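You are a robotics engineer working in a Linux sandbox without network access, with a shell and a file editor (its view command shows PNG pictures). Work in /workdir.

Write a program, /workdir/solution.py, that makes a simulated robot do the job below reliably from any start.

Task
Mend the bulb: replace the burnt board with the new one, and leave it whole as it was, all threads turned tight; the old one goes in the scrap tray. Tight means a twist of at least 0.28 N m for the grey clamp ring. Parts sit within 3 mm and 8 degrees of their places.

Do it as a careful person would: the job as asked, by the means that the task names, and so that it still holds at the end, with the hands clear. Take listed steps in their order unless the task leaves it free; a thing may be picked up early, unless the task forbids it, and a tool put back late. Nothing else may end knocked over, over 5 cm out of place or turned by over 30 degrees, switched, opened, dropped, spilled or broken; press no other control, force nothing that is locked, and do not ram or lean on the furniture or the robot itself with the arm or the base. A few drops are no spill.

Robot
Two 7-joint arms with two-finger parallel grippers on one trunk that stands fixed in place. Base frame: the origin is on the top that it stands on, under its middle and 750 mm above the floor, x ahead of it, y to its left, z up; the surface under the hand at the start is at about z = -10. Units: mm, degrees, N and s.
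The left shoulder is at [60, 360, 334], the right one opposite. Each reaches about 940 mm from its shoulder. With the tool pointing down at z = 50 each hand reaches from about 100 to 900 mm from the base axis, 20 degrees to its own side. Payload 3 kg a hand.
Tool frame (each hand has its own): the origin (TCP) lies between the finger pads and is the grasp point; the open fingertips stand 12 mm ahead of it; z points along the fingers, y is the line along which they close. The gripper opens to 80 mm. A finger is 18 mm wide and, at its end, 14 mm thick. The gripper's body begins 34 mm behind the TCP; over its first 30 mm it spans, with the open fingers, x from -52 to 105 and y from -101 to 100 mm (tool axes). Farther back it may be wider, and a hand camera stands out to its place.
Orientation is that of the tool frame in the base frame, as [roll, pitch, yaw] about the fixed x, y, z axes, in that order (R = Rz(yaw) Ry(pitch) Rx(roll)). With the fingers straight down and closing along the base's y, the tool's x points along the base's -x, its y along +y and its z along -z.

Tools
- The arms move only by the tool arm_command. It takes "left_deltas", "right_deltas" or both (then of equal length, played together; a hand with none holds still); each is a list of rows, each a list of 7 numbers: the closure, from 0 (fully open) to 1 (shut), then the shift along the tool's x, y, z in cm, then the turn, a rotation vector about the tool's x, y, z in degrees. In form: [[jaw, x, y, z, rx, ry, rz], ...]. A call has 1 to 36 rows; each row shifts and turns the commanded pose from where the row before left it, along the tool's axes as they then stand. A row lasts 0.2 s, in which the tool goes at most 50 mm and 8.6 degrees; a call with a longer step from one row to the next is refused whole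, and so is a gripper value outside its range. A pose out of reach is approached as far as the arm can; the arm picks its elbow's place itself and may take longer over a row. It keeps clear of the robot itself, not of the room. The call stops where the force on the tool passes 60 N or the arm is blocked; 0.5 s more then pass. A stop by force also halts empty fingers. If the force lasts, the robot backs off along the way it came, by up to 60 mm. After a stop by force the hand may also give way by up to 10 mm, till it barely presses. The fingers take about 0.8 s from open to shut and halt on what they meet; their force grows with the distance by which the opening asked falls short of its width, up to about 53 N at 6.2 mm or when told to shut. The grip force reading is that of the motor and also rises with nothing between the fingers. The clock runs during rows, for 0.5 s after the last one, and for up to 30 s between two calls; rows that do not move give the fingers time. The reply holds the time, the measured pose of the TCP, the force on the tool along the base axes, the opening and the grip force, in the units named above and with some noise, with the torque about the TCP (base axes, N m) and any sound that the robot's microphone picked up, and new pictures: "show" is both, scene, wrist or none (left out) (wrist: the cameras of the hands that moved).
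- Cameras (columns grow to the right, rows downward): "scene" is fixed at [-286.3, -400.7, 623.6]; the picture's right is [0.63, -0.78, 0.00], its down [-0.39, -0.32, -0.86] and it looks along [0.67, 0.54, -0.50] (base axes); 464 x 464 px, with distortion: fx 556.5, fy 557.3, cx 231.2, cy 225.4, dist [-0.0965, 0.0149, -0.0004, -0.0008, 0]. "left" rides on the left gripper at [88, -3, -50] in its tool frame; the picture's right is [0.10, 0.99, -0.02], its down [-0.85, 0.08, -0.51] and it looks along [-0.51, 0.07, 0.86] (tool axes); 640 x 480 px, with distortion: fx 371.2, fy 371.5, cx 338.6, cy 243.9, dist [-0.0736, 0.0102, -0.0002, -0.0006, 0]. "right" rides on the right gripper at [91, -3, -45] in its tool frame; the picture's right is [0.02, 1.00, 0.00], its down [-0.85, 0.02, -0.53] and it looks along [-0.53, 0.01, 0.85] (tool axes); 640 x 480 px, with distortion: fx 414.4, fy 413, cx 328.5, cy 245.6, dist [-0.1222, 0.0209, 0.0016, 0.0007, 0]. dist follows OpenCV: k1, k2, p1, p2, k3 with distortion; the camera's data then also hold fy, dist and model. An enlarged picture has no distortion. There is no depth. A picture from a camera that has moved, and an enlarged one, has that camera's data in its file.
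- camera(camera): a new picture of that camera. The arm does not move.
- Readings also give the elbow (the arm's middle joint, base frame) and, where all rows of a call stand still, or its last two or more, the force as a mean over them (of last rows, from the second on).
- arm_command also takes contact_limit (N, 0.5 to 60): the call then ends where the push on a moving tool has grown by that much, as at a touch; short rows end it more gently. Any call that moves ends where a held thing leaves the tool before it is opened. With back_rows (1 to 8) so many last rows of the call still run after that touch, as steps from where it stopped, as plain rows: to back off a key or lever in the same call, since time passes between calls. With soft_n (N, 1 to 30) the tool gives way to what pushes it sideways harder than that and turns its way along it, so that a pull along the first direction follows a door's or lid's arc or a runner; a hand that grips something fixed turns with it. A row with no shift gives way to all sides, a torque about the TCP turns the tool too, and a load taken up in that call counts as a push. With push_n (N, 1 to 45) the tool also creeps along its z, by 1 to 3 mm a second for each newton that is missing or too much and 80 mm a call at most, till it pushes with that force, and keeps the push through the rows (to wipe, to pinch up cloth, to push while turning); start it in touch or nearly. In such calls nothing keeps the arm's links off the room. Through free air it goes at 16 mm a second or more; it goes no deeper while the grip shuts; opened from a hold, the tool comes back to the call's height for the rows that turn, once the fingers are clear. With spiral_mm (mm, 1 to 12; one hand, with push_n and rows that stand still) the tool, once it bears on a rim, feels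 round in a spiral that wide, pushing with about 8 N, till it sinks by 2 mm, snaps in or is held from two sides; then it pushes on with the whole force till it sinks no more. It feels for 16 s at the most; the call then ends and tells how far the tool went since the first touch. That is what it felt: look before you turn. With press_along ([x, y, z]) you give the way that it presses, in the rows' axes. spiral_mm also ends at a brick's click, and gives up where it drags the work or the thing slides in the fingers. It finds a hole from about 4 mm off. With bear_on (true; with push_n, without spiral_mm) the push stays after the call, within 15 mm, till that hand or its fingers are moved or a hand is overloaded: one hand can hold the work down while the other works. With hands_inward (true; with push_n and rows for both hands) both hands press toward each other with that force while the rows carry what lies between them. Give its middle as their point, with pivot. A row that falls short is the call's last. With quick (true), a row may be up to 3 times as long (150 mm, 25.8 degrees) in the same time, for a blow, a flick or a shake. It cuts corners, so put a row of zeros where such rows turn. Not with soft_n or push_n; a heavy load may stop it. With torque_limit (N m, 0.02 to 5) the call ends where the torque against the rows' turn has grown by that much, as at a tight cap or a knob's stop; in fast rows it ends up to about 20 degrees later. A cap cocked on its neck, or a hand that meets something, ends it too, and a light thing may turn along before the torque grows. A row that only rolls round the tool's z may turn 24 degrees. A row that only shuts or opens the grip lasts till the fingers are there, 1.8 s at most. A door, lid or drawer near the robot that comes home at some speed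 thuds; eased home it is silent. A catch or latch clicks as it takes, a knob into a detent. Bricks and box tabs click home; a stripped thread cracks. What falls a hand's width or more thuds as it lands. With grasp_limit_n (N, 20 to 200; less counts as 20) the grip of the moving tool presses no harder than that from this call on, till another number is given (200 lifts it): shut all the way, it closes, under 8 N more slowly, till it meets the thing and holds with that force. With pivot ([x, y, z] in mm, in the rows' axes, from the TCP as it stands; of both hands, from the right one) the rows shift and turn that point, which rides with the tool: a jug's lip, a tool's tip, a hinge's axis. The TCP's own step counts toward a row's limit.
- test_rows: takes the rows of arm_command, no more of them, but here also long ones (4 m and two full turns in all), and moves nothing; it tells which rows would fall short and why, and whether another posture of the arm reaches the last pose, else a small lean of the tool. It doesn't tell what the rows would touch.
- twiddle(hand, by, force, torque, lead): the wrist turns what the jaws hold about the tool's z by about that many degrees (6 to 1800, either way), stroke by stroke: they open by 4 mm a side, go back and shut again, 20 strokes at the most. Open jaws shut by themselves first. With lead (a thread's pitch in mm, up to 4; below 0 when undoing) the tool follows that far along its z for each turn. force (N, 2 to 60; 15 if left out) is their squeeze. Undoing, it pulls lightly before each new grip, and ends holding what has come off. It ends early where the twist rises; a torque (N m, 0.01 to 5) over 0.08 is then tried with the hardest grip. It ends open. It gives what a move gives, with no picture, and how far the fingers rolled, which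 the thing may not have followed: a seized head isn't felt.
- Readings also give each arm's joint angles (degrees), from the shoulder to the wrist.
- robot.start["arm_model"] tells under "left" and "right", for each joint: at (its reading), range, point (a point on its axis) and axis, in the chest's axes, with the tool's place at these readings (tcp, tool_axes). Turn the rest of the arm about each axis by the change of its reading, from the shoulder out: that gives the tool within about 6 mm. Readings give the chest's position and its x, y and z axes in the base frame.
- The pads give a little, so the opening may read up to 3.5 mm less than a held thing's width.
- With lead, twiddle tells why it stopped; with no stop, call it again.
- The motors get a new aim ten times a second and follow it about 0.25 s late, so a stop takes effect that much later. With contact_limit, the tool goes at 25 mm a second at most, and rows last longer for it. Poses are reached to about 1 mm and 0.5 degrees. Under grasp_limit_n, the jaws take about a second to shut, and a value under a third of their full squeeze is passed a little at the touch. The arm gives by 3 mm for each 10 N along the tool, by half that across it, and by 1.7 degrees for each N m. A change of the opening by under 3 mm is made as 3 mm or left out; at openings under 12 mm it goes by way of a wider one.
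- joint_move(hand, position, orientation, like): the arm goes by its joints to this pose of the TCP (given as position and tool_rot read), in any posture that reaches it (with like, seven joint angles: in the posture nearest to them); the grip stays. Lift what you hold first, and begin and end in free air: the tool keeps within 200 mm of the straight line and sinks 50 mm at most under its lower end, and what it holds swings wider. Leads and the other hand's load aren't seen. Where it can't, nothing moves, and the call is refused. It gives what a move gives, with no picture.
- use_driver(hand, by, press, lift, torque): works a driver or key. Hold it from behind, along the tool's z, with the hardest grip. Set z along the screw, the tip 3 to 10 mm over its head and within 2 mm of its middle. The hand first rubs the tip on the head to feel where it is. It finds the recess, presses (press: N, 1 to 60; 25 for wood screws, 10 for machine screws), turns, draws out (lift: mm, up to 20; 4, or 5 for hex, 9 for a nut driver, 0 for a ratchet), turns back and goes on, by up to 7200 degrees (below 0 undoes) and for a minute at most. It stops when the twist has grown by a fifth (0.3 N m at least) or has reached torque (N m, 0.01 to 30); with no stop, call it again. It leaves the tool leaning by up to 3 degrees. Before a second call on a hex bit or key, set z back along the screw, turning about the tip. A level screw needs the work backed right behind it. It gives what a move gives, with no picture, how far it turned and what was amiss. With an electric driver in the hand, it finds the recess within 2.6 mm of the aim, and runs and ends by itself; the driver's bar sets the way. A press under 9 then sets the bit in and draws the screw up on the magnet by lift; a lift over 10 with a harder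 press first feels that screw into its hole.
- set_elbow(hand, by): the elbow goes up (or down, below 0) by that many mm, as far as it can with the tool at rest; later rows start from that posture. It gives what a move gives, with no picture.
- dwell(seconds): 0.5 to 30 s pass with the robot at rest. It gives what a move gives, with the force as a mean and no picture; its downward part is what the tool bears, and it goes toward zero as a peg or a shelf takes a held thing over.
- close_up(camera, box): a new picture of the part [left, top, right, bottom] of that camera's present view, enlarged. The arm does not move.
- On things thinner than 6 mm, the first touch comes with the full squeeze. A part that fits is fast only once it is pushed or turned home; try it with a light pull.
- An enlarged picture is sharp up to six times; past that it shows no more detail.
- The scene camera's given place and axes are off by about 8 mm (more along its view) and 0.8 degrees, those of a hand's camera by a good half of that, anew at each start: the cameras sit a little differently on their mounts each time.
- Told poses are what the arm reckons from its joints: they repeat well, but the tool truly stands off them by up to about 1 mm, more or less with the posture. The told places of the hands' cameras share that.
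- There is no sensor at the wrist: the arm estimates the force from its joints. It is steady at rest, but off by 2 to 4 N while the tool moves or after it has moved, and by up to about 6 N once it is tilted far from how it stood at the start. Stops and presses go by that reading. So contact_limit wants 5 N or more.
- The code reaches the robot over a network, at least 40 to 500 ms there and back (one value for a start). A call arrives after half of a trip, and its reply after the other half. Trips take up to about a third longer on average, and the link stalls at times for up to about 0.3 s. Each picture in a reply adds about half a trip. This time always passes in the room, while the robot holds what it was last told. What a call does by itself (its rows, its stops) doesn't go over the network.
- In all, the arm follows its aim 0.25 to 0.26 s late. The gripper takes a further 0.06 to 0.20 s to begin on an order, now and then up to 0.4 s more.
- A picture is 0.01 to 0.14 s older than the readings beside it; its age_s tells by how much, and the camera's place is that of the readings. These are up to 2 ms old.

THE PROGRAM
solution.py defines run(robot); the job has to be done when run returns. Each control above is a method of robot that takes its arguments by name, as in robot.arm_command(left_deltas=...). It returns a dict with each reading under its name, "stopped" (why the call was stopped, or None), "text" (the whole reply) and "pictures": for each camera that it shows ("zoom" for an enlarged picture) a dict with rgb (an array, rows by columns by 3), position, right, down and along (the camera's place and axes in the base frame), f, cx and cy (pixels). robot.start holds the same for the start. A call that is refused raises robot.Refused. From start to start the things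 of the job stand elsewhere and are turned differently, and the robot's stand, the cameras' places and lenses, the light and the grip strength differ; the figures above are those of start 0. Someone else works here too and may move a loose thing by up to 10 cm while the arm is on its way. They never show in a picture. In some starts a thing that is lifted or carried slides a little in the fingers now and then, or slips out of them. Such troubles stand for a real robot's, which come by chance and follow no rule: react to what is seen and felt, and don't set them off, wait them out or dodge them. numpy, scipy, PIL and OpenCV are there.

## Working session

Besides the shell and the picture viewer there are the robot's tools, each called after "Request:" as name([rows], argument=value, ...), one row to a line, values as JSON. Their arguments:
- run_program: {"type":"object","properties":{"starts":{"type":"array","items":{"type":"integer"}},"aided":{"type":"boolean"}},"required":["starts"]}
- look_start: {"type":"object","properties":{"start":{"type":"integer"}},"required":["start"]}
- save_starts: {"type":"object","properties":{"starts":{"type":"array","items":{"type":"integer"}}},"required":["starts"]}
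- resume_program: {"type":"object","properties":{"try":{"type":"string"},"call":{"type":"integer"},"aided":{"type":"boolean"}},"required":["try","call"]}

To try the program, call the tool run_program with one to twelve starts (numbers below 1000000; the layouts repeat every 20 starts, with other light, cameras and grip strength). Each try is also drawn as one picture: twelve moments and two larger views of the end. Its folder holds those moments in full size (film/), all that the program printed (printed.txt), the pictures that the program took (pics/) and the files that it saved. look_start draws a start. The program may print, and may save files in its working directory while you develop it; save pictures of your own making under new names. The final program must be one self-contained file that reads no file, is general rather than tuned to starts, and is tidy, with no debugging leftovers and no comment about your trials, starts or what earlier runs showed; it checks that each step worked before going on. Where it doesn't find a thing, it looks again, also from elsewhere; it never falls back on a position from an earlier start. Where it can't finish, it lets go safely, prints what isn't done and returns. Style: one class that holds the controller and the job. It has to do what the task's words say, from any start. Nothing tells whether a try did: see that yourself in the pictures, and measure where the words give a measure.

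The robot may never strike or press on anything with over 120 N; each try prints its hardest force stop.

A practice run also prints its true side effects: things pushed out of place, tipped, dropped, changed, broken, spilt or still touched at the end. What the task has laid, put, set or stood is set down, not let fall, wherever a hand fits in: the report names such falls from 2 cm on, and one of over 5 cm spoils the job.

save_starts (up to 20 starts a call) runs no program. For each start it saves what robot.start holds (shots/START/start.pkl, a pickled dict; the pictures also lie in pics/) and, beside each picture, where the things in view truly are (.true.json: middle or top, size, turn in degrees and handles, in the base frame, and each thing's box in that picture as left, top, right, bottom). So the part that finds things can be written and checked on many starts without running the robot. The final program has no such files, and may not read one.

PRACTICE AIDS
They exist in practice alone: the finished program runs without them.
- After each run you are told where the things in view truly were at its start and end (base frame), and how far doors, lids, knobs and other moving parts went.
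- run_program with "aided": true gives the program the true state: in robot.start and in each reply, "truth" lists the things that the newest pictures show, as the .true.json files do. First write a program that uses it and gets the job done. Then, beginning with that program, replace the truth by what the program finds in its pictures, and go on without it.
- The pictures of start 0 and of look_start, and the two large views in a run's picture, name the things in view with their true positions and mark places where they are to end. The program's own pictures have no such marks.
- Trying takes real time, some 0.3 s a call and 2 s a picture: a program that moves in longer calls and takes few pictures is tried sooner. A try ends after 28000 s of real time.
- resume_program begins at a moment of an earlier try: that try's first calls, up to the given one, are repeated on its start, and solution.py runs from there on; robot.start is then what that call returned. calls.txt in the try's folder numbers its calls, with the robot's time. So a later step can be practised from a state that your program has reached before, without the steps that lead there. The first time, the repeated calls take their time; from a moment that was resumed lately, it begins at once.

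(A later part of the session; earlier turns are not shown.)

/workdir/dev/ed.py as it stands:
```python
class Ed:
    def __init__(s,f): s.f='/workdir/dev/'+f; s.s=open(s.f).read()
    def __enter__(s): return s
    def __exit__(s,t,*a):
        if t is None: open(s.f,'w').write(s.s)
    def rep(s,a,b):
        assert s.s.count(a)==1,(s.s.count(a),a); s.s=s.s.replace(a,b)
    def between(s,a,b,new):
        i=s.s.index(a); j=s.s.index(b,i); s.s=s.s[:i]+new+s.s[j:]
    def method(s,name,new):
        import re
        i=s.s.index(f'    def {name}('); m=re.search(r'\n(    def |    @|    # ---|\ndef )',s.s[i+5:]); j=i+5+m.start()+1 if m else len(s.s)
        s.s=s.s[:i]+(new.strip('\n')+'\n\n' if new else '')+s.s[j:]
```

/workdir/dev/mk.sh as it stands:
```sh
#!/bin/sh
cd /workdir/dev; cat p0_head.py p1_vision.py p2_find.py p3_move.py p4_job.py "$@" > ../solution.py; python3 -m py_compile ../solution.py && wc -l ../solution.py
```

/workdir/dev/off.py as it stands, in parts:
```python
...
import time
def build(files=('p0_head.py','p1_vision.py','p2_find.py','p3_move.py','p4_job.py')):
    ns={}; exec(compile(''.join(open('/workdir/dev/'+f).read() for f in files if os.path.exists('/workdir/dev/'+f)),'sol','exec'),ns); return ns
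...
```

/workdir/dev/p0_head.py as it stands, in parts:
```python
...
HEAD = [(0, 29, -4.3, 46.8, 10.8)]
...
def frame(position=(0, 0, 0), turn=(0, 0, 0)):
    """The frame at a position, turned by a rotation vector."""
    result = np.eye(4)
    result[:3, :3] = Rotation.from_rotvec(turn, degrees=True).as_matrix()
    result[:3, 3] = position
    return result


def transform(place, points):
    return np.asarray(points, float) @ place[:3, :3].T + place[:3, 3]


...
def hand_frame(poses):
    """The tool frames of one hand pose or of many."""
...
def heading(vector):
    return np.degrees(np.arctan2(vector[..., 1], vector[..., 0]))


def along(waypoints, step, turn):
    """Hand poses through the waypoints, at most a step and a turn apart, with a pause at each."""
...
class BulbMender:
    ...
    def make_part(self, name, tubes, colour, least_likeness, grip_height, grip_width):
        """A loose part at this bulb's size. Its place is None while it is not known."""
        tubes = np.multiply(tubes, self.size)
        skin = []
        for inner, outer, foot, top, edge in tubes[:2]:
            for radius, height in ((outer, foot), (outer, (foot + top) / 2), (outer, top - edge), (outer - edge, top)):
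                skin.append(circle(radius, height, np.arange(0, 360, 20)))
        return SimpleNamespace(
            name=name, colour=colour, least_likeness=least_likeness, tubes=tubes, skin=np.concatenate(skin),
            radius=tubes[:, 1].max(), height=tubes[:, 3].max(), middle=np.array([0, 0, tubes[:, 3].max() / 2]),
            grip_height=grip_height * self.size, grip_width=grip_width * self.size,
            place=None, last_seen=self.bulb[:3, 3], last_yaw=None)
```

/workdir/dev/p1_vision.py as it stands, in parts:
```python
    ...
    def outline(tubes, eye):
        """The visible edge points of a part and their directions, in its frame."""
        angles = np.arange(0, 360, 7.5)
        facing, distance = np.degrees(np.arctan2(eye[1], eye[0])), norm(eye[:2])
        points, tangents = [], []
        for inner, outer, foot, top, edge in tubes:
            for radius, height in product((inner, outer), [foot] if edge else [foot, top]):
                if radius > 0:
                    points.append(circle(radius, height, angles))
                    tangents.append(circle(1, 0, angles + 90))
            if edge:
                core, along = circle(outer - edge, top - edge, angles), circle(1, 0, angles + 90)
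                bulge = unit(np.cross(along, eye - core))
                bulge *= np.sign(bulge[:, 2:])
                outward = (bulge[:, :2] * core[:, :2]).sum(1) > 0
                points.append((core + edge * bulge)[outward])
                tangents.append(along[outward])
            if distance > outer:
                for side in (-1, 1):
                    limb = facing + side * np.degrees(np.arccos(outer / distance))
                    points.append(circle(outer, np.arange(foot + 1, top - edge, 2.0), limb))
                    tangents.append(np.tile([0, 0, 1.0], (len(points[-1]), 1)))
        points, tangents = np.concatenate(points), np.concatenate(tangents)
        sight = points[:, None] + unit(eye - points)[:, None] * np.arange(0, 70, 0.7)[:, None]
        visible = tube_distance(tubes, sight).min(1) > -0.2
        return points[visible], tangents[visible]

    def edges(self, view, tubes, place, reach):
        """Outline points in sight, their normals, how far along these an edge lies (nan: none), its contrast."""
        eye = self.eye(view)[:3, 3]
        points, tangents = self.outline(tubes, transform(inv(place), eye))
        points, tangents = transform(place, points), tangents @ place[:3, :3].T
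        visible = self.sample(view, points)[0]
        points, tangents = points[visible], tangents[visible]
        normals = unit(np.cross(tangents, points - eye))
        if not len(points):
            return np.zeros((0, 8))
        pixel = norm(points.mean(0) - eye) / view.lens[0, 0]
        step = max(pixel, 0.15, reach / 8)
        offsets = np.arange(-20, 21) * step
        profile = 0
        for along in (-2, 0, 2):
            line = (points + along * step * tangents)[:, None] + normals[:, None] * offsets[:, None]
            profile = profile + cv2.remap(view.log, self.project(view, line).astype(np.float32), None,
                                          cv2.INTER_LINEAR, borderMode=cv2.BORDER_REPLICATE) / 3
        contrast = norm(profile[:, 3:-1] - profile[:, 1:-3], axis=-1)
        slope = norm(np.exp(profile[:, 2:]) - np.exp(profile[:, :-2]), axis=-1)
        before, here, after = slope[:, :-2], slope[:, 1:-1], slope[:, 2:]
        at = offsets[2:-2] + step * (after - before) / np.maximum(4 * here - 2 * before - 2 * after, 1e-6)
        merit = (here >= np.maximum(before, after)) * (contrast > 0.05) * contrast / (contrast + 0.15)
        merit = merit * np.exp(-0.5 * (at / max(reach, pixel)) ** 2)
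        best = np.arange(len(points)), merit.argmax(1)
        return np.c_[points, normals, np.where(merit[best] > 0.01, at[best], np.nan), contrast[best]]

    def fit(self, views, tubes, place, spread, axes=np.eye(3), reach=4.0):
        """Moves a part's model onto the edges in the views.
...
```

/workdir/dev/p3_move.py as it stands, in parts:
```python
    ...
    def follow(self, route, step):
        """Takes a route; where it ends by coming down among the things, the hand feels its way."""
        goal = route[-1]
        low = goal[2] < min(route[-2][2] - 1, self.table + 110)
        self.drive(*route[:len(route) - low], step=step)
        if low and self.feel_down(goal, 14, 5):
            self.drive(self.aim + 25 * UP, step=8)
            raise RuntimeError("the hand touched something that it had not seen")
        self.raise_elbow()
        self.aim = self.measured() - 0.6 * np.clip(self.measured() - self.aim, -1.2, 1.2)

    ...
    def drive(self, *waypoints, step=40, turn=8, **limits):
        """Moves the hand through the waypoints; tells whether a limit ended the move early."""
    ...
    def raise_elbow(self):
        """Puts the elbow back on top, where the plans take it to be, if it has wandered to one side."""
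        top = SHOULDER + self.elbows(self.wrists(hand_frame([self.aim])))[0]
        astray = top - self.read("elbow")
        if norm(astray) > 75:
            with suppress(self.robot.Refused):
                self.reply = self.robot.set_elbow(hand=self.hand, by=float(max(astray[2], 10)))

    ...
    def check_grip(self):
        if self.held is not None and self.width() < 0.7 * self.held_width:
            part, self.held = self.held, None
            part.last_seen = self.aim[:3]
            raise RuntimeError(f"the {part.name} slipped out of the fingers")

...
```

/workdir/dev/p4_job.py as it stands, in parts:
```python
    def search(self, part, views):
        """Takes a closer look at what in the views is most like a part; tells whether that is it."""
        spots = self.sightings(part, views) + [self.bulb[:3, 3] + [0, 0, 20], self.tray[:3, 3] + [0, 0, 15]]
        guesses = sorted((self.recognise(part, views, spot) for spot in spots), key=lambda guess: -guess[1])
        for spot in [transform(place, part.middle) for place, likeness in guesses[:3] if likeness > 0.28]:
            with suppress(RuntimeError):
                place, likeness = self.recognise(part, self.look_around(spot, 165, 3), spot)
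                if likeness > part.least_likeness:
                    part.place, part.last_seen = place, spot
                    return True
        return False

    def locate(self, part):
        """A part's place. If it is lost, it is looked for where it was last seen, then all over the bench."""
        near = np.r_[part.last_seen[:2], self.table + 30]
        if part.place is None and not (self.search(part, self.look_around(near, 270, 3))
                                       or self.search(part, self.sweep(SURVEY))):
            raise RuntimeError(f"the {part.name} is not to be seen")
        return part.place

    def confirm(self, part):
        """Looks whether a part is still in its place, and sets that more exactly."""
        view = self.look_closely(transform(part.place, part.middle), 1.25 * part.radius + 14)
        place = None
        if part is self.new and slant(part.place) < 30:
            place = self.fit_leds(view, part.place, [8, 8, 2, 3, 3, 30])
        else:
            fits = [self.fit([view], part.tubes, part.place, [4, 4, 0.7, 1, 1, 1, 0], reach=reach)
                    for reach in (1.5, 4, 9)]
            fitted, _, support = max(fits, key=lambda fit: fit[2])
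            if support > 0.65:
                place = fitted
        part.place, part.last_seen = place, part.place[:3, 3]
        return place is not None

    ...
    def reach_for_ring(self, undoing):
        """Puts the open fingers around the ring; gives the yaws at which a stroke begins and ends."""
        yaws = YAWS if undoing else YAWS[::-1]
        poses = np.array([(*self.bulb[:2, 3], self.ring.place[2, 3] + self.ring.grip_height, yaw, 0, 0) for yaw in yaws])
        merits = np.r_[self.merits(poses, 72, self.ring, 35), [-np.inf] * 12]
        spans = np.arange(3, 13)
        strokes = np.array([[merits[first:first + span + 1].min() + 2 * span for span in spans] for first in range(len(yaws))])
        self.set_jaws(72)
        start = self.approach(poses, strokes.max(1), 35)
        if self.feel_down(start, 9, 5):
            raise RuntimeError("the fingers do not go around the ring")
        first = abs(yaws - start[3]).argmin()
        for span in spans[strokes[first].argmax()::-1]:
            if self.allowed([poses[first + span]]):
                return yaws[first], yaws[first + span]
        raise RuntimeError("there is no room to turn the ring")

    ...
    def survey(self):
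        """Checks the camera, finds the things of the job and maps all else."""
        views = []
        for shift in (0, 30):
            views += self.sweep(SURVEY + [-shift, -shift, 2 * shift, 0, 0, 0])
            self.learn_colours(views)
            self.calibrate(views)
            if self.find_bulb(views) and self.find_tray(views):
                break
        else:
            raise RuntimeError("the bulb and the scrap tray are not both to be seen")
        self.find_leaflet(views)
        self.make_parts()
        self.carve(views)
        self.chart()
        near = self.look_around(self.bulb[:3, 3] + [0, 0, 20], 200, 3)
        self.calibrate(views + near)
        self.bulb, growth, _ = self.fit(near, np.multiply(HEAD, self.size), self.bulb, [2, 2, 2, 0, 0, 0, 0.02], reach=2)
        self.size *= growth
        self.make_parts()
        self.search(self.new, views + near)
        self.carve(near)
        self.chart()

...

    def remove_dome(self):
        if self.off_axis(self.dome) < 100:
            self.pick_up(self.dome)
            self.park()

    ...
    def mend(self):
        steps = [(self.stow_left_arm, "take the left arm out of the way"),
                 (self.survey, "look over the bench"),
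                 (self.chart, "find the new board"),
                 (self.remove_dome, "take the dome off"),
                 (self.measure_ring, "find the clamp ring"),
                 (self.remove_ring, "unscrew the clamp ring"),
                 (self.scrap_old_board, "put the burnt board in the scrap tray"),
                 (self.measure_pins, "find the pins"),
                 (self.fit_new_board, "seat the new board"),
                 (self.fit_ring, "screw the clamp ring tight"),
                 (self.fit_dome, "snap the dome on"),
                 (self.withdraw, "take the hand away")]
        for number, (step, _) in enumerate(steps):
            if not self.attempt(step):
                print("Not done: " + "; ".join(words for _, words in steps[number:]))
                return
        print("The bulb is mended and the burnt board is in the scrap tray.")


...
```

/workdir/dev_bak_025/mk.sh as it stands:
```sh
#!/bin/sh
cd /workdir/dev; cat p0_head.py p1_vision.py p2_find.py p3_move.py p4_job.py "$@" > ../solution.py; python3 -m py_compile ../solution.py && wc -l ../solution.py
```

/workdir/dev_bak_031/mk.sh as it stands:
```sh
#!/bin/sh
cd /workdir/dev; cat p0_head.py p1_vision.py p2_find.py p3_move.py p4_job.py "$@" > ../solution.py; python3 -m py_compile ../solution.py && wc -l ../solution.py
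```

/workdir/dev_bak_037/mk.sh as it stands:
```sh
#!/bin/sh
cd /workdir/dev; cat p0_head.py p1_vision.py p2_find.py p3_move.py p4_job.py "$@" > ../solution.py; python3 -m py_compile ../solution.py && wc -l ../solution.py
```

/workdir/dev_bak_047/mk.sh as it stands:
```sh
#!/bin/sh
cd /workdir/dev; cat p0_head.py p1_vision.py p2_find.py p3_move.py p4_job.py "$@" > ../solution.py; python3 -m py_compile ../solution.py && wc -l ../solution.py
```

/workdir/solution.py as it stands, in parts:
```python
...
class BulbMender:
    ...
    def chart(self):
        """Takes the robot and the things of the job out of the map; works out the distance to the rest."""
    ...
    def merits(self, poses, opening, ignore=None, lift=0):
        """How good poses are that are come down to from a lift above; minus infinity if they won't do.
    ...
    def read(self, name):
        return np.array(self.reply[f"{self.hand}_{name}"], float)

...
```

View /workdir/pics/m.png

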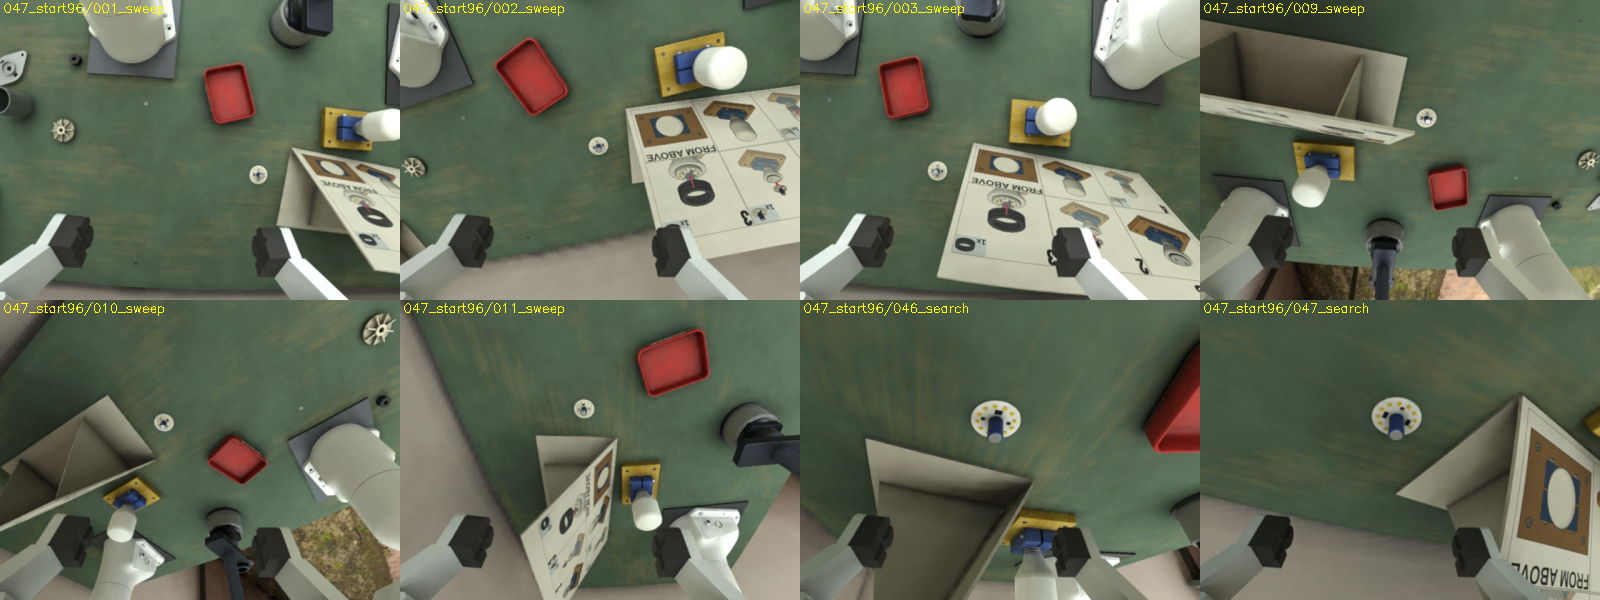

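```bash
cd /workdir/runs && awk '/far RECOGNISE 14 new board \[ 182/{f=1} f{print; n++} n>26{exit}' 047_start96/log.txt | cut -c1-260
```

```text
far RECOGNISE 14 new board [ 182.  -142.7   10. ] [ 172.9 -156.7   -7.8] ax[  3.9 -11.1  56.1] yaw0.6 q 0.00 TRUE [350.0, -62.0] [-5.0, 16.0] tilt0 yaw2.0
   #50 t91.4 n19 [361.6, -73.3, 286.7] [179.9, 15.1, -80.3] F [-0.7, 1.3, -0.4] Mz 0.05 w 80.0 0.0 q [3, -27, 35, 150, 38, 52, -86]
   #51 t99.0 n35 [361.7, -73.9, 112.1] [179.9, 15.1, -80.2] F [1.6, 0.9, -1.5] Mz 0.09 w 80.0 0.1 q [2, 5, 42, 155, 37, 14, -91] contact14
   #52 t100.2 n3 [361.9, -74.0, 102.2] [179.9, 15.1, -80.2] F [1.2, 1.2, -1.5] Mz 0.07 w 80.0 0.1 q [2, 7, 41, 155, 36, 12, -91] contact14
APPROACH look_around [361.6 -72.7 103.3 100.  -15.    0. ] 83/400 clear 28 slack 25
   #55 t103.7 n13 [342.4, -75.7, 103.1] [179.9, 15.1, -160.1] F [1.9, 1.9, 0.6] Mz 0.15 w 80.0 0.2 q [111, 10, -55, 162, 29, 0, 8]
APPROACH look_around [341.5 -75.1 103.3  20.  -15.    0. ] 83/400 clear 35 slack 9
   #58 t110.9 n30 [312.8, -52.1, 242.5] [180.0, -15.1, 0.1] F [1.0, 1.8, 0.6] Mz 0.06 w 80.0 0.0 q [163, 67, -106, 153, 62, 61, -169]
   #59 t117.3 n31 [311.7, -52.8, 106.2] [180.0, -15.1, 0.0] F [0.9, 0.8, 1.3] Mz 0.12 w 80.0 0.1 q [152, 57, -78, 153, 82, 41, -175] contact14 right hand out of reach, approached as far as the arm can: row 29 (row 29: the arm would meet the robot's body; short
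APPROACH failed 83 of 400 look_around
   #60 set_elbow 156.11886120029465 [-145.9, -159.1, 488.9] -> [69.9, -247.1, 640.1] [311.8, -52.6, 106.3] 80.0 0.0 q [129, 11, -74, 161, -14, 7, -110] 2.700000000000003 None
   #62 t128.3 n35 [287.6, -489.6, 186.8] [-180.0, -28.3, 129.8] F [0.6, -0.4, -2.7] Mz 0.08 w 80.0 0.1 q [25, -40, -65, 159, -25, 71, 40]
   #63 t129.9 n5 [285.1, -546.5, 187.3] [-179.9, -30.0, 99.8] F [0.7, 0.9, -0.7] Mz 0.09 w 80.0 0.2 q [17, -38, -70, 156, -19, 65, 52]
   #64 t134.7 n21 [285.9, -546.2, 87.6] [-179.9, -29.9, 100.0] F [1.4, 0.6, -1.9] Mz 0.24 w 80.0 0.1 q [43, -29, -101, 157, -21, 46, 47] contact14
   #65 set_elbow 44.59464997550481 [-7.9, -536.0, 600.2] -> [82.2, -471.9, 640.2] [285.7, -546.6, 87.4] 80.0 0.0 q [57, -10, -107, 158, 7, 44, 25] 1.4000000000000057 None
APPROACH look_around [ 284.4 -546.    86.8  -80.    30.     0. ] 57/400 clear 47 slack 61
   #68 t143.2 n31 [283.7, -567.6, 178.2] [179.9, 15.0, -100.0] F [1.1, 0.7, -1.5] Mz 0.18 w 80.0 0.1 q [93, 27, -137, 163, 37, 54, -155]
   #69 set_elbow 15.739998998401688 [109.1, -265.1, 643.0] -> [75.9, -294.0, 652.8] [283.6, -567.9, 178.3] 80.0 0.0 q [108, 23, -153, 164, 28, 50, -149] 1.200000000000017 None
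APPROACH look_around [ 283.2 -567.4  178.    80.   -15.     0. ] 57/400 clear 45 slack 28
   #72 t147.5 n11 [297.2, -492.0, 107.1] [180.0, 14.9, -59.8] F [0.1, -0.1, 0.1] Mz 0.14 w 80.0 0.1 q [102, 15, -127, 168, 33, 38, -176]
APPROACH look_around [ 297.3 -491.7  106.4  120.   -15.     0. ] 57/400 clear 18 slack 6
NEAR RECOGNISE 19 new board [ 283.1 -485.6    9.7] [ 284.6 -491.2    2.9] ax[10.8 10.6 55.3] yaw-0.6 q 0.39 TRUE [350.0, -62.0] [-5.0, 16.0] tilt0 yaw2.0
   #75 t158.7 n35 [285.3, -544.7, 246.5] [179.9, -28.8, 106.4] F [1.4, 1.3, -0.7] Mz 0.08 w 80.0 0.1 q [58, 62, -112, 148, 48, 104, -18]
   #76 t159.7 n2 [284.8, -547.0, 246.3] [179.8, -29.9, 100.4] F [0.0, 1.6, -0.7] Mz 0.08 w 80.0 0.1 q [56, 61, -112, 148, 49, 106, -14]
   #77 t166.8 n33 [285.2, -546.7, 88.0] [179.8, -29.9, 100.4] F [1.9, 1.1, 0.8] Mz 0.4 w 80.0 0.1 q [45, 60, -83, 151, 69, 89, -20] contact14
   #78 set_elbow 161.88989967493023 [315.1, -219.9, 483.0] -> [170.9, -391.0, 640.1] [284.9, -547.3, 87.9] 80.0 0.1 q [26, 10, -70, 156, 34, 51, 4] 2.0999999999999943 None
APPROACH look_around [ 284.5 -546.1   87.2  -80.    30.     0. ] 57/400 clear 47 slack 61
```

```bash
cd /workdir/dev && python3 - <<'EOF'
from ed import Ed
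with Ed('p3_move.py') as e:
    e.rep('''        self.drive(*route[:len(route) - low], step=step)
        if low and''','''        self.drive(*route[:len(route) - low], step=step)
        self.raise_elbow()
        if low and''')
with Ed('p4_job.py') as e:
    e.rep('''        for spot in [transform(place, part.middle) for place, likeness in guesses[:3] if likeness > 0.28]:
''','''        spots = [transform(place, part.middle) for place, likeness in guesses if likeness > 0.28]
        spots = [spot for rank, spot in enumerate(spots) if all(norm(spot - other) > 10 for other in spots[:rank])]
        for spot in spots[:3]:
''')
    e.rep('''                    part.place, part.last_seen = place, spot
                    return True''','''                    part.place = place @ frame(turn=[0, 0, heading(part.last_seen[:3, 0]) - heading(place[:3, 0])])
                    part.last_seen = part.place
                    return True''')
    e.rep('near = np.r_[part.last_seen[:2], self.table + 30]','near = np.r_[part.last_seen[:2, 3], self.table + 30]')
    e.rep('part.place, part.last_seen = place, part.place[:3, 3]','part.place, part.last_seen = place, part.place')
with Ed('p3_move.py') as e:
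    e.rep('part.last_seen = self.aim[:3]','part.last_seen = hand_frame(self.aim) @ self.in_hand')
with Ed('p2_find.py') as e:
    e.rep('part.last_seen[:2]','part.last_seen[:2, 3]')
with Ed('p0_head.py') as e:
    e.rep('last_seen=self.bulb[:3, 3]','last_seen=self.bulb')
EOF
grep -n last_seen *.py; cat t11.py; cat t18.py
```

```text
e1.py:37:                    part.place, part.last_seen = place, spot
p0_head.py:182:            place=None, last_seen=self.bulb, last_yaw=None)
p2_find.py:66:        score *= (score > 0.02) * np.exp(-norm(points[..., :2] - part.last_seen[:2, 3], axis=-1) / 600)
p3_move.py:236:            part.last_seen = hand_frame(self.aim) @ self.in_hand
p4_job.py:11:                    part.place = place @ frame(turn=[0, 0, heading(part.last_seen[:3, 0]) - heading(place[:3, 0])])
p4_job.py:12:                    part.last_seen = part.place
p4_job.py:18:        near = np.r_[part.last_seen[:2, 3], self.table + 30]
p4_job.py:36:        part.place, part.last_seen = place, part.place
t11.py:14:    part=[p for p in m.parts if p.place is None][0]; T=tr(vs[-1],part.name); part.last_seen=np.array(T['centre'])+[30,30,0]; t=time.time(); o=[]
from off import *
from multiprocessing import Pool
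import itertools
KEY={'new board':'new board','clamp ring':'clamp ring','dome':'dome','burnt board':'burnt board'}
def groups(run):
    fs=sorted(os.path.basename(f)[:-4] for f in glob.glob(f'/workdir/runs/{run}/*.pkl'))[14:]; out=[]; seen={}
    for tag,g in itertools.groupby(fs,lambda f:f[4:]):
        g=list(g)
        if tag in('locate','sweep') and seen.get(tag,0)<1: out.append((run,g)); seen[tag]=seen.get(tag,0)+1
    return out
def job(a):
    run,g=a
    m,v,_=mapped(run,g[-1]); vs=[restore(run+'/'+f)[0][1] for f in g]
    part=[p for p in m.parts if p.place is None][0]; T=tr(vs[-1],part.name); part.last_seen=np.array(T['centre'])+[30,30,0]; t=time.time(); o=[]
    for s in m.sightings(part,vs)+[m.bulb[:3,3]+[0,0,20]]:
        p,q=m.recognise(part,vs,s); d=norm(transform(p,part.middle)[:2]-T['centre'][:2]); o.append(('[%.2f]' if d<10 else '(%.2f)' if norm(s[:2]-T['centre'][:2])<25 else '%.2f')%q)
    return f"{run} {g[0]} {part.name} {T['centre']} t{T['tilt']} "+' '.join(o)+' %.0fs'%(time.time()-t)
if __name__=='__main__':
    J=sum([groups(r.split('/')[-1]) for a in sys.argv[1:] for r in sorted(glob.glob('/workdir/runs/'+a))],[])
    for l in Pool(os.cpu_count()).imap(job,J): print(l)
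from off import *
import re
for f in sorted(x for g in sys.argv[1:] for x in glob.glob(f'/workdir/runs/{g}/log.txt')):
    run=f.split('/')[-2]; L=open(f).read().split('\n')
    k=[i for i,l in enumerate(L) if 'torque_0.' in l]
    if not k: continue
    o=[]; 
    g=lambda l:(float(re.search(r'\] \[[^,]*, [^,]*, ([^]]*)\] F',l)[1]),float(re.search(r'Mz (\S+)',l)[1]))
    y,mz=g(L[k[-1]]); row=re.search(r'in row (\d+)',L[k[-1]]); o.append(f'stop r{row and row[1]} {wrap(y-g(L[k[-1]-1])[0]):.0f} Mz{mz-g(L[k[-1]+1])[1]:+.2f} |')
    for l in L[k[-1]+1:]:
        if l.startswith('TWIST'): o.append('|')
        if l.startswith('CONFIRM'): o.append(l.split()[-1]); break
        if ' n2 ' in l: o.append('%.1f'%g(l)[1])
    try: y0=load(run+'/*measure_ring*')[0]['truth']['grey clamp ring']['yaw']
    except Exception: y0=None
    print(run[4:].replace('start',''),*o,'from',y0,'dome',[l.split()[-1][3:] for l in L if re.match(r'(HELD|CONFIRM) \d+ dome',l)][-3:])
```

```bash
cd /workdir/dev && sed -i "s/part.last_seen=np.array(T\['centre'\])+\[30,30,0\]/part.last_seen=frame(np.array(T['centre'])+[30,30,0])/" t11.py && python3 t18.py '047*'; sed -n 228,245p p4_job.py
```

```text
85 stop r12 -94 Mz+0.01 | 0.0 -0.1 -0.1 0.6 1.8 1.8 | 1.3 1.0 | yaw103.0 from -86.0 dome ['-86.0', '-86.0', '-86.0']
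86 stop r6 -29 Mz-0.30 | 0.3 0.3 0.4 0.7 0.6 0.8 0.8 1.1 0.9 1.1 1.3 | 1.3 1.6 | yaw-168.0 from -96.0 dome ['-96.0', '-96.0', '-96.0']
87 stop r13 -115 Mz-0.22 | 0.2 1.1 1.8 | 1.4 1.9 | yaw-84.0 from -91.0 dome ['-92.0', '-92.0', '-92.0']
88 stop r10 -74 Mz+0.00 | 0.0 0.0 -0.0 -0.1 0.8 0.8 0.6 0.4 0.9 1.3 1.4 | 1.4 1.5 | yaw-45.0 from -87.0 dome ['-88.0', '-88.0', '-88.0']
89 stop r11 -96 Mz-0.20 | 1.2 2.0 | 1.4 2.0 | yaw-164.0 from -95.0 dome ['-94.0', '-94.0', '-94.0']
90 stop r7 -37 Mz+0.05 | -0.2 -0.2 -0.3 -0.2 1.0 1.2 | 1.0 0.9 0.6 0.5 0.5 1.2 1.3 | yaw2.0 from -84.0 dome ['-84.0', '-85.0', '-85.0']
91 stop r11 -87 Mz-0.12 | -0.1 0.1 0.4 0.3 0.2 0.4 0.7 0.6 | 0.2 0.8 0.6 0.9 0.9 | yaw-73.0 from -87.0 dome ['-87.0', '-88.0', '-88.0']
92 stop r7 -45 Mz-0.07 | 0.5 0.6 0.6 0.9 0.9 | 0.3 0.4 0.3 0.4 0.8 0.7 0.9 0.3 0.7 0.4 0.4 0.2 | yaw-130.0 from -85.0 dome ['-82.0', '-84.0', '-84.0']
93 stop r13 -119 Mz+0.02 | 0.7 0.8 0.8 0.8 0.8 1.2 1.0 1.1 1.4 1.1 1.1 1.4 | 1.4 1.4 | yaw-106.0 from -88.0 dome ['-89.0', '-88.0', '-88.0']
94 stop r12 -96 Mz-0.21 | 0.3 0.0 -0.3 0.4 0.6 0.4 0.6 0.4 0.4 0.3 0.1 0.3 | 0.3 0.1 0.1 0.0 0.0 0.3 0.4 0.5 0.5 0.4 0.2 0.2 | yaw-75.0 from -92.0 dome ['-93.0', '-93.0', '-93.0']
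95 stop r5 -27 Mz-0.04 | 0.4 1.1 1.2 | 1.3 1.3 | yaw-104.0 from -86.0 dome ['-86.0', '-87.0', '-87.0']
96 stop r13 -118 Mz+0.12 | 0.1 0.3 0.5 0.7 0.7 0.8 0.7 0.9 0.8 0.6 0.5 0.4 | 0.7 0.7 0.5 0.4 0.3 0.3 0.8 0.9 0.9 0.6 0.4 0.5 | yaw-95.0 from -90.0 dome ['96.0', '96.0', '96.0']
                self.feel_for_thread()
            if self.aim[2] < pose[2] + 3.5:
                self.release(foot[0][2])
                if self.confirm(part) and self.on_bulb(part, rest, 3.5):
                    return
                break
            self.drive(pose + 42 * UP, step=9, grasp_limit_n=45)
        raise RuntimeError(f"the {part.name} does not sit square on the bulb")

    # ------------------------------------------------------------------ the ring's thread

    def feel_for_thread(self):
        """Feels round with the lightly held ring until it sinks no more, so that it is not let go on the rim."""
        self.set_jaws(0, 25)
        for _ in range(3):
            height = self.measured()[2]
            if self.drive(push_n=8, spiral_mm=4) and self.aim[2] > height - 1.2:
                return
```

```bash
cd /workdir/dev && ./mk.sh && awk 'length>120{print FILENAME": "FNR": "length}' p[0-4]*.py; python3 -m pyflakes ../solution.py 2>&1 | head; python3 - <<'EOF'
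import ast,re,collections
s=open('/workdir/solution.py').read(); t=ast.parse(s)
c=collections.Counter(re.findall(r'\w+',s))
for n in ast.walk(t):
    if isinstance(n,ast.FunctionDef):
        if c[n.name]<2: print('unused def',n.name)
        st={x.id for x in ast.walk(n) if isinstance(x,ast.Name) and isinstance(x.ctx,ast.Store)}|{a.arg for a in n.args.args}
        ld={x.id for x in ast.walk(n) if isinstance(x,ast.Name) and isinstance(x.ctx,ast.Load)}
        if st-ld-{'_','self'}: print(n.name,st-ld-{'_'})
        top={x.name for x in t.body if isinstance(x,ast.FunctionDef)}
        if st&top: print('shadow',n.name,st&top)
for n in t.body:
    if isinstance(n,ast.Assign) and c[n.targets[0].id]<2: print('unused const',n.targets[0].id)
st={x.attr for x in ast.walk(t) if isinstance(x,ast.Attribute) and isinstance(x.ctx,ast.Store)}; ld={x.attr for x in ast.walk(t) if isinstance(x,ast.Attribute) and isinstance(x.ctx,ast.Load)}
print(st-ld)
EOF
grep -n '#' ../solution.py | grep -v -- '-----'; grep -n 'open(\|pickle\|truth\|print' ../solution.py
```

```text
1516 ../solution.py
p4_job.py: 250: 121
p4_job.py: 253: 127
p4_job.py: 345: 121
python3.13: No module named pyflakes
unused def run
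unused def __init__
make_part {'inner'}
shadow outline {'along'}
shadow edges {'along'}
set()
20:# Round parts at nominal size, as tubes: inner radius, outer radius, foot, top, top edge radius.
35:# The grid of the obstacle map.
41:# Right-hand poses above everything on the bench, from which all of it is seen.
47:# The pose of the idle left hand, and the joint angles that turn its shoulder away from the work.
50:# The right shoulder, and the middle of the table's area that this arm reaches easily.
57:# The gripper's body, its camera and the last link as spheres in the tool frame: x, y, z, radius.
64:# The forearm as spheres: share of the way from the wrist to the elbow, shift to its left, radius.
664:        # A rod too thin to be seen may stand up from the top of a thing.
1031:        # The dome gives in the grip, which can look like a small swing; so a swing has to show clearly.
1137:            # A slanted part rights itself: a board about the grip on its post, the others about their foot.
1157:            # A part that does not get upright at once will need another grip, from the other side.
1470:                    print(f"While letting go: {trouble}")
1491:                print(f"Mishap: {trouble}")
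1510:                print("Not done: " + "; ".join(words for _, words in steps[number:]))
1512:        print("The bulb is mended and the burnt board is in the scrap tray.")
```

```bash
cd /workdir/dev && python3 - <<'EOF'
from ed import Ed
with Ed('p4_job.py') as e:
    e.rep('''        poses = np.array([(*self.bulb[:2, 3], self.ring.place[2, 3] + self.ring.grip_height, yaw, 0, 0) for yaw in yaws])
''','''        height = self.ring.place[2, 3] + self.ring.grip_height
        poses = np.array([(*self.bulb[:2, 3], height, yaw, 0, 0) for yaw in yaws])
''')
    e.rep('''        strokes = np.array([[merits[first:first + span + 1].min() + 2 * span for span in spans] for first in range(len(yaws))])
''','''        strokes = np.array([[merits[first:first + span + 1].min() + 2 * span for span in spans]
                            for first in range(len(yaws))])
''')
    e.rep('''        self.bulb, growth, _ = self.fit(near, np.multiply(HEAD, self.size), self.bulb, [2, 2, 2, 0, 0, 0, 0.02], reach=2)
''','''        head = np.multiply(HEAD, self.size)
        self.bulb, growth, _ = self.fit(near, head, self.bulb, [2, 2, 2, 0, 0, 0, 0.02], reach=2)
''')
    e.rep('''    def remove_dome(self):''','''    def find_new_board(self):
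        self.locate(self.new)
        self.chart()

    def remove_dome(self):''')
    e.rep('(self.chart, "find the new board")','(self.find_new_board, "find the new board")')
with Ed('p0_head.py') as e:
    e.rep('for inner, outer, foot, top, edge in tubes[:2]:','for _, outer, foot, top, edge in tubes[:2]:')
with Ed('p1_vision.py') as e:
    e.rep('core, along = circle','core, around = circle'); e.rep('np.cross(along, eye - core)','np.cross(around, eye - core)'); e.rep('tangents.append(along[outward])','tangents.append(around[outward])')
    e.rep('for along in (-2, 0, 2):','for aside in (-2, 0, 2):'); e.rep('points + along * step * tangents','points + aside * step * tangents')
EOF
./mk.sh && md5sum ../solution.py && cp -r /workdir/dev /workdir/dev_bak_048 && cp ../solution.py /workdir/dev_bak_048/solution_final.py
```

```text
1523 ../solution.py
0cb63c9a0e3377ba856d13bb582e192b  ../solution.py
```

Request:
run_program(starts=[2000,2001,2002,2003,2004,2005,2006,2007,2008,2009,2016,2017])

```text
start 2000: the program ran to its end; ended at 536 s after 293 calls; force stops 0; side effects: none; picture: runs/048_start2000/film.png
truly, at the start (base frame, mm): new board middle [219.0, -33.0, 1.0], turned -15.0 degrees; white bulb dome middle [348.0, 76.0, 99.0], turned -89.0 degrees; scrap tray top [368.0, -128.0, -6.0], turned -81.0 degrees; leaflet middle [561.0, 184.0, 123.0], turned -98.0 degrees; spray bottle middle [340.0, 275.0, 125.0], turned 62.0 degrees; scrap tray middle [368.0, -128.0, 3.0], turned -81.0 degrees
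truly, at the end (base frame, mm): white bulb dome middle [348.0, 76.0, 99.0], turned -89.0 degrees; burnt board middle [369.0, -129.0, 5.0], turned -89.0 degrees; scrap tray top [368.0, -128.0, -6.0], turned -81.0 degrees; spray bottle middle [340.0, 275.0, 125.0], turned 62.0 degrees; leaflet middle [561.0, 184.0, 123.0], turned -98.0 degrees; scrap tray middle [368.0, -128.0, 3.0], turned -81.0 degrees
The bulb is mended and the burnt board is in the scrap tray.

start 2001: the program ran to its end; ended at 543 s after 310 calls; force stops 0; side effects: none; picture: runs/048_start2001/film.png
truly, at the start (base frame, mm): new board middle [156.0, 207.0, 7.0], turned 146.0 degrees; white bulb dome middle [281.0, 245.0, 101.0], turned -86.0 degrees; scrap tray top [285.0, -19.0, 1.0], turned 67.0 degrees; frosted plastic cup middle [429.0, 591.0, 59.0], turned -133.0 degrees; leaflet middle [465.0, 175.0, 131.0], turned -89.0 degrees; copper armature middle [570.0, -179.0, 53.0], turned 89.0 degrees
truly, at the end (base frame, mm): white bulb dome middle [281.0, 245.0, 101.0], turned -87.0 degrees; burnt board middle [286.0, -17.0, 11.0], turned -90.0 degrees; scrap tray top [285.0, -18.0, 1.0], turned 67.0 degrees; leaflet middle [465.0, 175.0, 131.0], turned -89.0 degrees; scrap tray middle [285.0, -18.0, 9.0], turned 67.0 degrees; copper armature middle [570.0, -179.0, 53.0], turned 89.0 degrees
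The bulb is mended and the burnt board is in the scrap tray.

start 2002: the program ran to its end; ended at 568 s after 318 calls; force stops 0; side effects: none; picture: runs/048_start2002/film.png
truly, at the start (base frame, mm): new board middle [279.0, -21.0, 9.0], turned 95.0 degrees; white bulb dome middle [373.0, 116.0, 104.0], turned -88.0 degrees; scrap tray top [359.0, -54.0, 3.0], turned 91.0 degrees; spray bottle middle [456.0, -331.0, 134.0], turned -139.0 degrees; leaflet middle [545.0, 40.0, 124.0], turned -92.0 degrees; copper armature middle [307.0, 277.0, 57.0], turned -122.0 degrees
truly, at the end (base frame, mm): white bulb dome middle [373.0, 116.0, 104.0], turned -88.0 degrees; burnt board middle [360.0, -52.0, 13.0], turned -87.0 degrees; scrap tray top [359.0, -54.0, 3.0], turned 91.0 degrees; leaflet middle [545.0, 40.0, 124.0], turned -92.0 degrees; scrap tray middle [359.0, -54.0, 11.0], turned 91.0 degrees; copper armature middle [307.0, 277.0, 57.0], turned -122.0 degrees
The bulb is mended and the burnt board is in the scrap tray.

start 2003: the program ran to its end; ended at 572 s after 315 calls; force stops 0; side effects: none; picture: runs/048_start2003/film.png
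truly, at the start (base frame, mm): new board middle [363.0, -131.0, 8.0], turned 66.0 degrees; white bulb dome middle [342.0, 142.0, 97.0], turned -96.0 degrees; scrap tray top [355.0, -24.0, 2.0], turned -93.0 degrees; leaflet middle [615.0, 197.0, 131.0], turned -99.0 degrees; spray bottle middle [520.0, 572.0, 133.0], turned -67.0 degrees; scrap tray middle [355.0, -24.0, 10.0], turned -93.0 degrees
truly, at the end (base frame, mm): white bulb dome middle [342.0, 142.0, 97.0], turned -95.0 degrees; burnt board middle [355.0, -23.0, 12.0], turned -126.0 degrees; scrap tray top [355.0, -24.0, 2.0], turned -93.0 degrees; scrap tray middle [355.0, -24.0, 10.0], turned -93.0 degrees; leaflet middle [615.0, 197.0, 131.0], turned -99.0 degrees
The bulb is mended and the burnt board is in the scrap tray.

start 2004: the program ran to its end; ended at 507 s after 294 calls; force stops 0; side effects: none; picture: runs/048_start2004/film.png
truly, at the start (base frame, mm): new board middle [135.0, 184.0, 10.0], turned 162.0 degrees; white bulb dome middle [214.0, 138.0, 106.0], turned -93.0 degrees; scrap tray top [158.0, -46.0, 3.0], turned -131.0 degrees; frosted plastic cup middle [359.0, 568.0, 62.0], turned 117.0 degrees; leaflet middle [432.0, 144.0, 135.0], turned -80.0 degrees
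truly, at the end (base frame, mm): white bulb dome middle [214.0, 138.0, 106.0], turned -94.0 degrees; burnt board middle [158.0, -46.0, 14.0], turned 26.0 degrees; scrap tray top [158.0, -46.0, 3.0], turned -131.0 degrees; leaflet middle [432.0, 144.0, 135.0], turned -80.0 degrees; scrap tray middle [158.0, -46.0, 12.0], turned -131.0 degrees
The bulb is mended and the burnt board is in the scrap tray.

start 2005: the program ran to its end; ended at 538 s after 305 calls; force stops 0; side effects: none; picture: runs/048_start2005/film.png
truly, at the start (base frame, mm): new board middle [271.0, -130.0, 7.0], turned -104.0 degrees; white bulb dome middle [314.0, 74.0, 99.0], turned -86.0 degrees; leaflet middle [581.0, 108.0, 125.0], turned -86.0 degrees; spray bottle middle [419.0, 479.0, 131.0], turned 62.0 degrees; scrap tray middle [387.0, -35.0, 9.0], turned 45.0 degrees
truly, at the end (base frame, mm): white bulb dome middle [314.0, 74.0, 99.0], turned -86.0 degrees; burnt board middle [388.0, -34.0, 11.0], turned -76.0 degrees; scrap tray top [387.0, -35.0, 1.0], turned 45.0 degrees; scrap tray middle [387.0, -35.0, 9.0], turned 45.0 degrees; leaflet middle [581.0, 108.0, 125.0], turned -86.0 degrees
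The bulb is mended and the burnt board is in the scrap tray.

start 2006: the program ran to its end; ended at 596 s after 320 calls; force stops 0; side effects: none; picture: runs/048_start2006/film.png
truly, at the start (base frame, mm): new board middle [263.0, 64.0, 7.0], turned -37.0 degrees; white bulb dome middle [374.0, 157.0, 108.0], turned -96.0 degrees; scrap tray top [313.0, -56.0, 0.0], turned -99.0 degrees; spray bottle middle [491.0, 534.0, 130.0], turned 102.0 degrees; leaflet middle [632.0, 117.0, 139.0], turned -95.0 degrees; frosted plastic cup middle [504.0, -303.0, 58.0], turned 137.0 degrees; scrap tray middle [313.0, -56.0, 8.0], turned -99.0 degrees
truly, at the end (base frame, mm): white bulb dome middle [374.0, 157.0, 108.0], turned -46.0 degrees; burnt board middle [313.0, -56.0, 11.0], turned -96.0 degrees; scrap tray top [313.0, -56.0, 0.0], turned -99.0 degrees; scrap tray middle [313.0, -56.0, 8.0], turned -99.0 degrees; leaflet middle [632.0, 117.0, 139.0], turned -95.0 degrees
The bulb is mended and the burnt board is in the scrap tray.

start 2007: the program ran to its end; ended at 543 s after 295 calls; force stops 0; side effects: none; picture: runs/048_start2007/film.png
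truly, at the start (base frame, mm): white bulb dome middle [364.0, 65.0, 104.0], turned -91.0 degrees; scrap tray top [294.0, -99.0, -4.0], turned -43.0 degrees; leaflet middle [627.0, -32.0, 115.0], turned -88.0 degrees; frosted plastic cup middle [420.0, -340.0, 55.0], turned 63.0 degrees
truly, at the end (base frame, mm): white bulb dome middle [364.0, 65.0, 104.0], turned -94.0 degrees; burnt board middle [295.0, -99.0, 8.0], turned -82.0 degrees; scrap tray top [294.0, -99.0, -4.0], turned -43.0 degrees; scrap tray middle [294.0, -99.0, 5.0], turned -43.0 degrees; leaflet middle [627.0, -32.0, 115.0], turned -88.0 degrees
The bulb is mended and the burnt board is in the scrap tray.

start 2008: the program ran to its end; ended at 559 s after 307 calls; force stops 0; side effects: none; picture: runs/048_start2008/film.png
truly, at the start (base frame, mm): new board middle [275.0, 36.0, 7.0], turned 122.0 degrees; white bulb dome middle [327.0, 232.0, 108.0], turned -87.0 degrees; scrap tray top [407.0, 61.0, 0.0], turned -86.0 degrees; frosted plastic cup middle [234.0, 422.0, 59.0], turned 71.0 degrees; leaflet middle [577.0, 221.0, 135.0], turned -88.0 degrees; scrap tray middle [407.0, 61.0, 8.0], turned -86.0 degrees
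truly, at the end (base frame, mm): white bulb dome middle [327.0, 232.0, 108.0], turned -87.0 degrees; burnt board middle [407.0, 61.0, 11.0], turned -88.0 degrees; scrap tray top [407.0, 61.0, 0.0], turned -86.0 degrees; scrap tray middle [407.0, 61.0, 8.0], turned -86.0 degrees; leaflet middle [577.0, 221.0, 135.0], turned -88.0 degrees
The bulb is mended and the burnt board is in the scrap tray.

start 2009: the program ran to its end; ended at 474 s after 290 calls; force stops 0; side effects: none; picture: runs/048_start2009/film.png
truly, at the start (base frame, mm): new board middle [342.0, -104.0, 3.0], turned 141.0 degrees; white bulb dome middle [323.0, 33.0, 101.0], turned -95.0 degrees; scrap tray top [314.0, -274.0, -4.0], turned -88.0 degrees; leaflet middle [554.0, 119.0, 121.0], turned -83.0 degrees; copper armature middle [313.0, 170.0, 47.0], turned -55.0 degrees
truly, at the end (base frame, mm): white bulb dome middle [323.0, 33.0, 101.0], turned -95.0 degrees; burnt board middle [315.0, -268.0, 7.0], turned -125.0 degrees; scrap tray top [314.0, -274.0, -4.0], turned -88.0 degrees; copper armature middle [313.0, 170.0, 47.0], turned -55.0 degrees; leaflet middle [554.0, 119.0, 121.0], turned -83.0 degrees
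The bulb is mended and the burnt board is in the scrap tray.

start 2016: the program ran to its end; ended at 822 s after 381 calls; force stops 0; side effects: none; picture: runs/048_start2016/film.png
truly, at the start (base frame, mm): new board middle [350.0, -62.0, 6.0], turned 2.0 degrees; white bulb dome middle [233.0, 148.0, 102.0], turned -90.0 degrees; scrap tray top [182.0, -143.0, -1.0], turned 17.0 degrees; leaflet middle [395.0, 194.0, 118.0], turned -96.0 degrees
truly, at the end (base frame, mm): new board middle [350.0, -62.0, 6.0], turned 2.0 degrees; grey clamp ring middle [321.0, -139.0, 4.0], turned 162.0 degrees; white bulb dome middle [180.0, 0.0, 19.0], turned 100.0 degrees; burnt board middle [182.0, -141.0, 10.0], turned -29.0 degrees; scrap tray top [182.0, -143.0, -1.0], turned 17.0 degrees; scrap tray middle [182.0, -143.0, 7.0], turned 17.0 degrees; leaflet middle [395.0, 194.0, 118.0], turned -96.0 degrees; cooling fan middle [286.0, -487.0, 4.0], turned -128.0 degrees
Mishap: the fingers did not get hold of the new board
Mishap: the fingers did not get hold of the new board
Mishap: the hand finds no free way
Mishap: the hand finds no free way
Mishap: the hand finds no free way
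Mishap: the hand finds no free way
Not done: seat the new board; screw the clamp ring tight; snap the dome on; take the hand away

start 2017: the program ran to its end; ended at 571 s after 320 calls; force stops 0; side effects: none; picture: runs/048_start2017/film.png
truly, at the start (base frame, mm): new board middle [267.0, 104.0, 9.0], turned 14.0 degrees; white bulb dome middle [331.0, 192.0, 99.0], turned -95.0 degrees; scrap tray top [330.0, -80.0, 4.0], turned -106.0 degrees; leaflet middle [562.0, 241.0, 139.0], turned -102.0 degrees; copper armature middle [369.0, 347.0, 50.0], turned -100.0 degrees; spray bottle middle [418.0, 648.0, 134.0], turned 136.0 degrees; scrap tray middle [330.0, -80.0, 12.0], turned -106.0 degrees
truly, at the end (base frame, mm): white bulb dome middle [331.0, 192.0, 99.0], turned -92.0 degrees; burnt board middle [330.0, -80.0, 14.0], turned -69.0 degrees; scrap tray top [330.0, -80.0, 4.0], turned -106.0 degrees; scrap tray middle [330.0, -80.0, 12.0], turned -106.0 degrees; leaflet middle [562.0, 241.0, 139.0], turned -102.0 degrees; copper armature middle [369.0, 347.0, 50.0], turned -100.0 degrees
The bulb is mended and the burnt board is in the scrap tray.
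```

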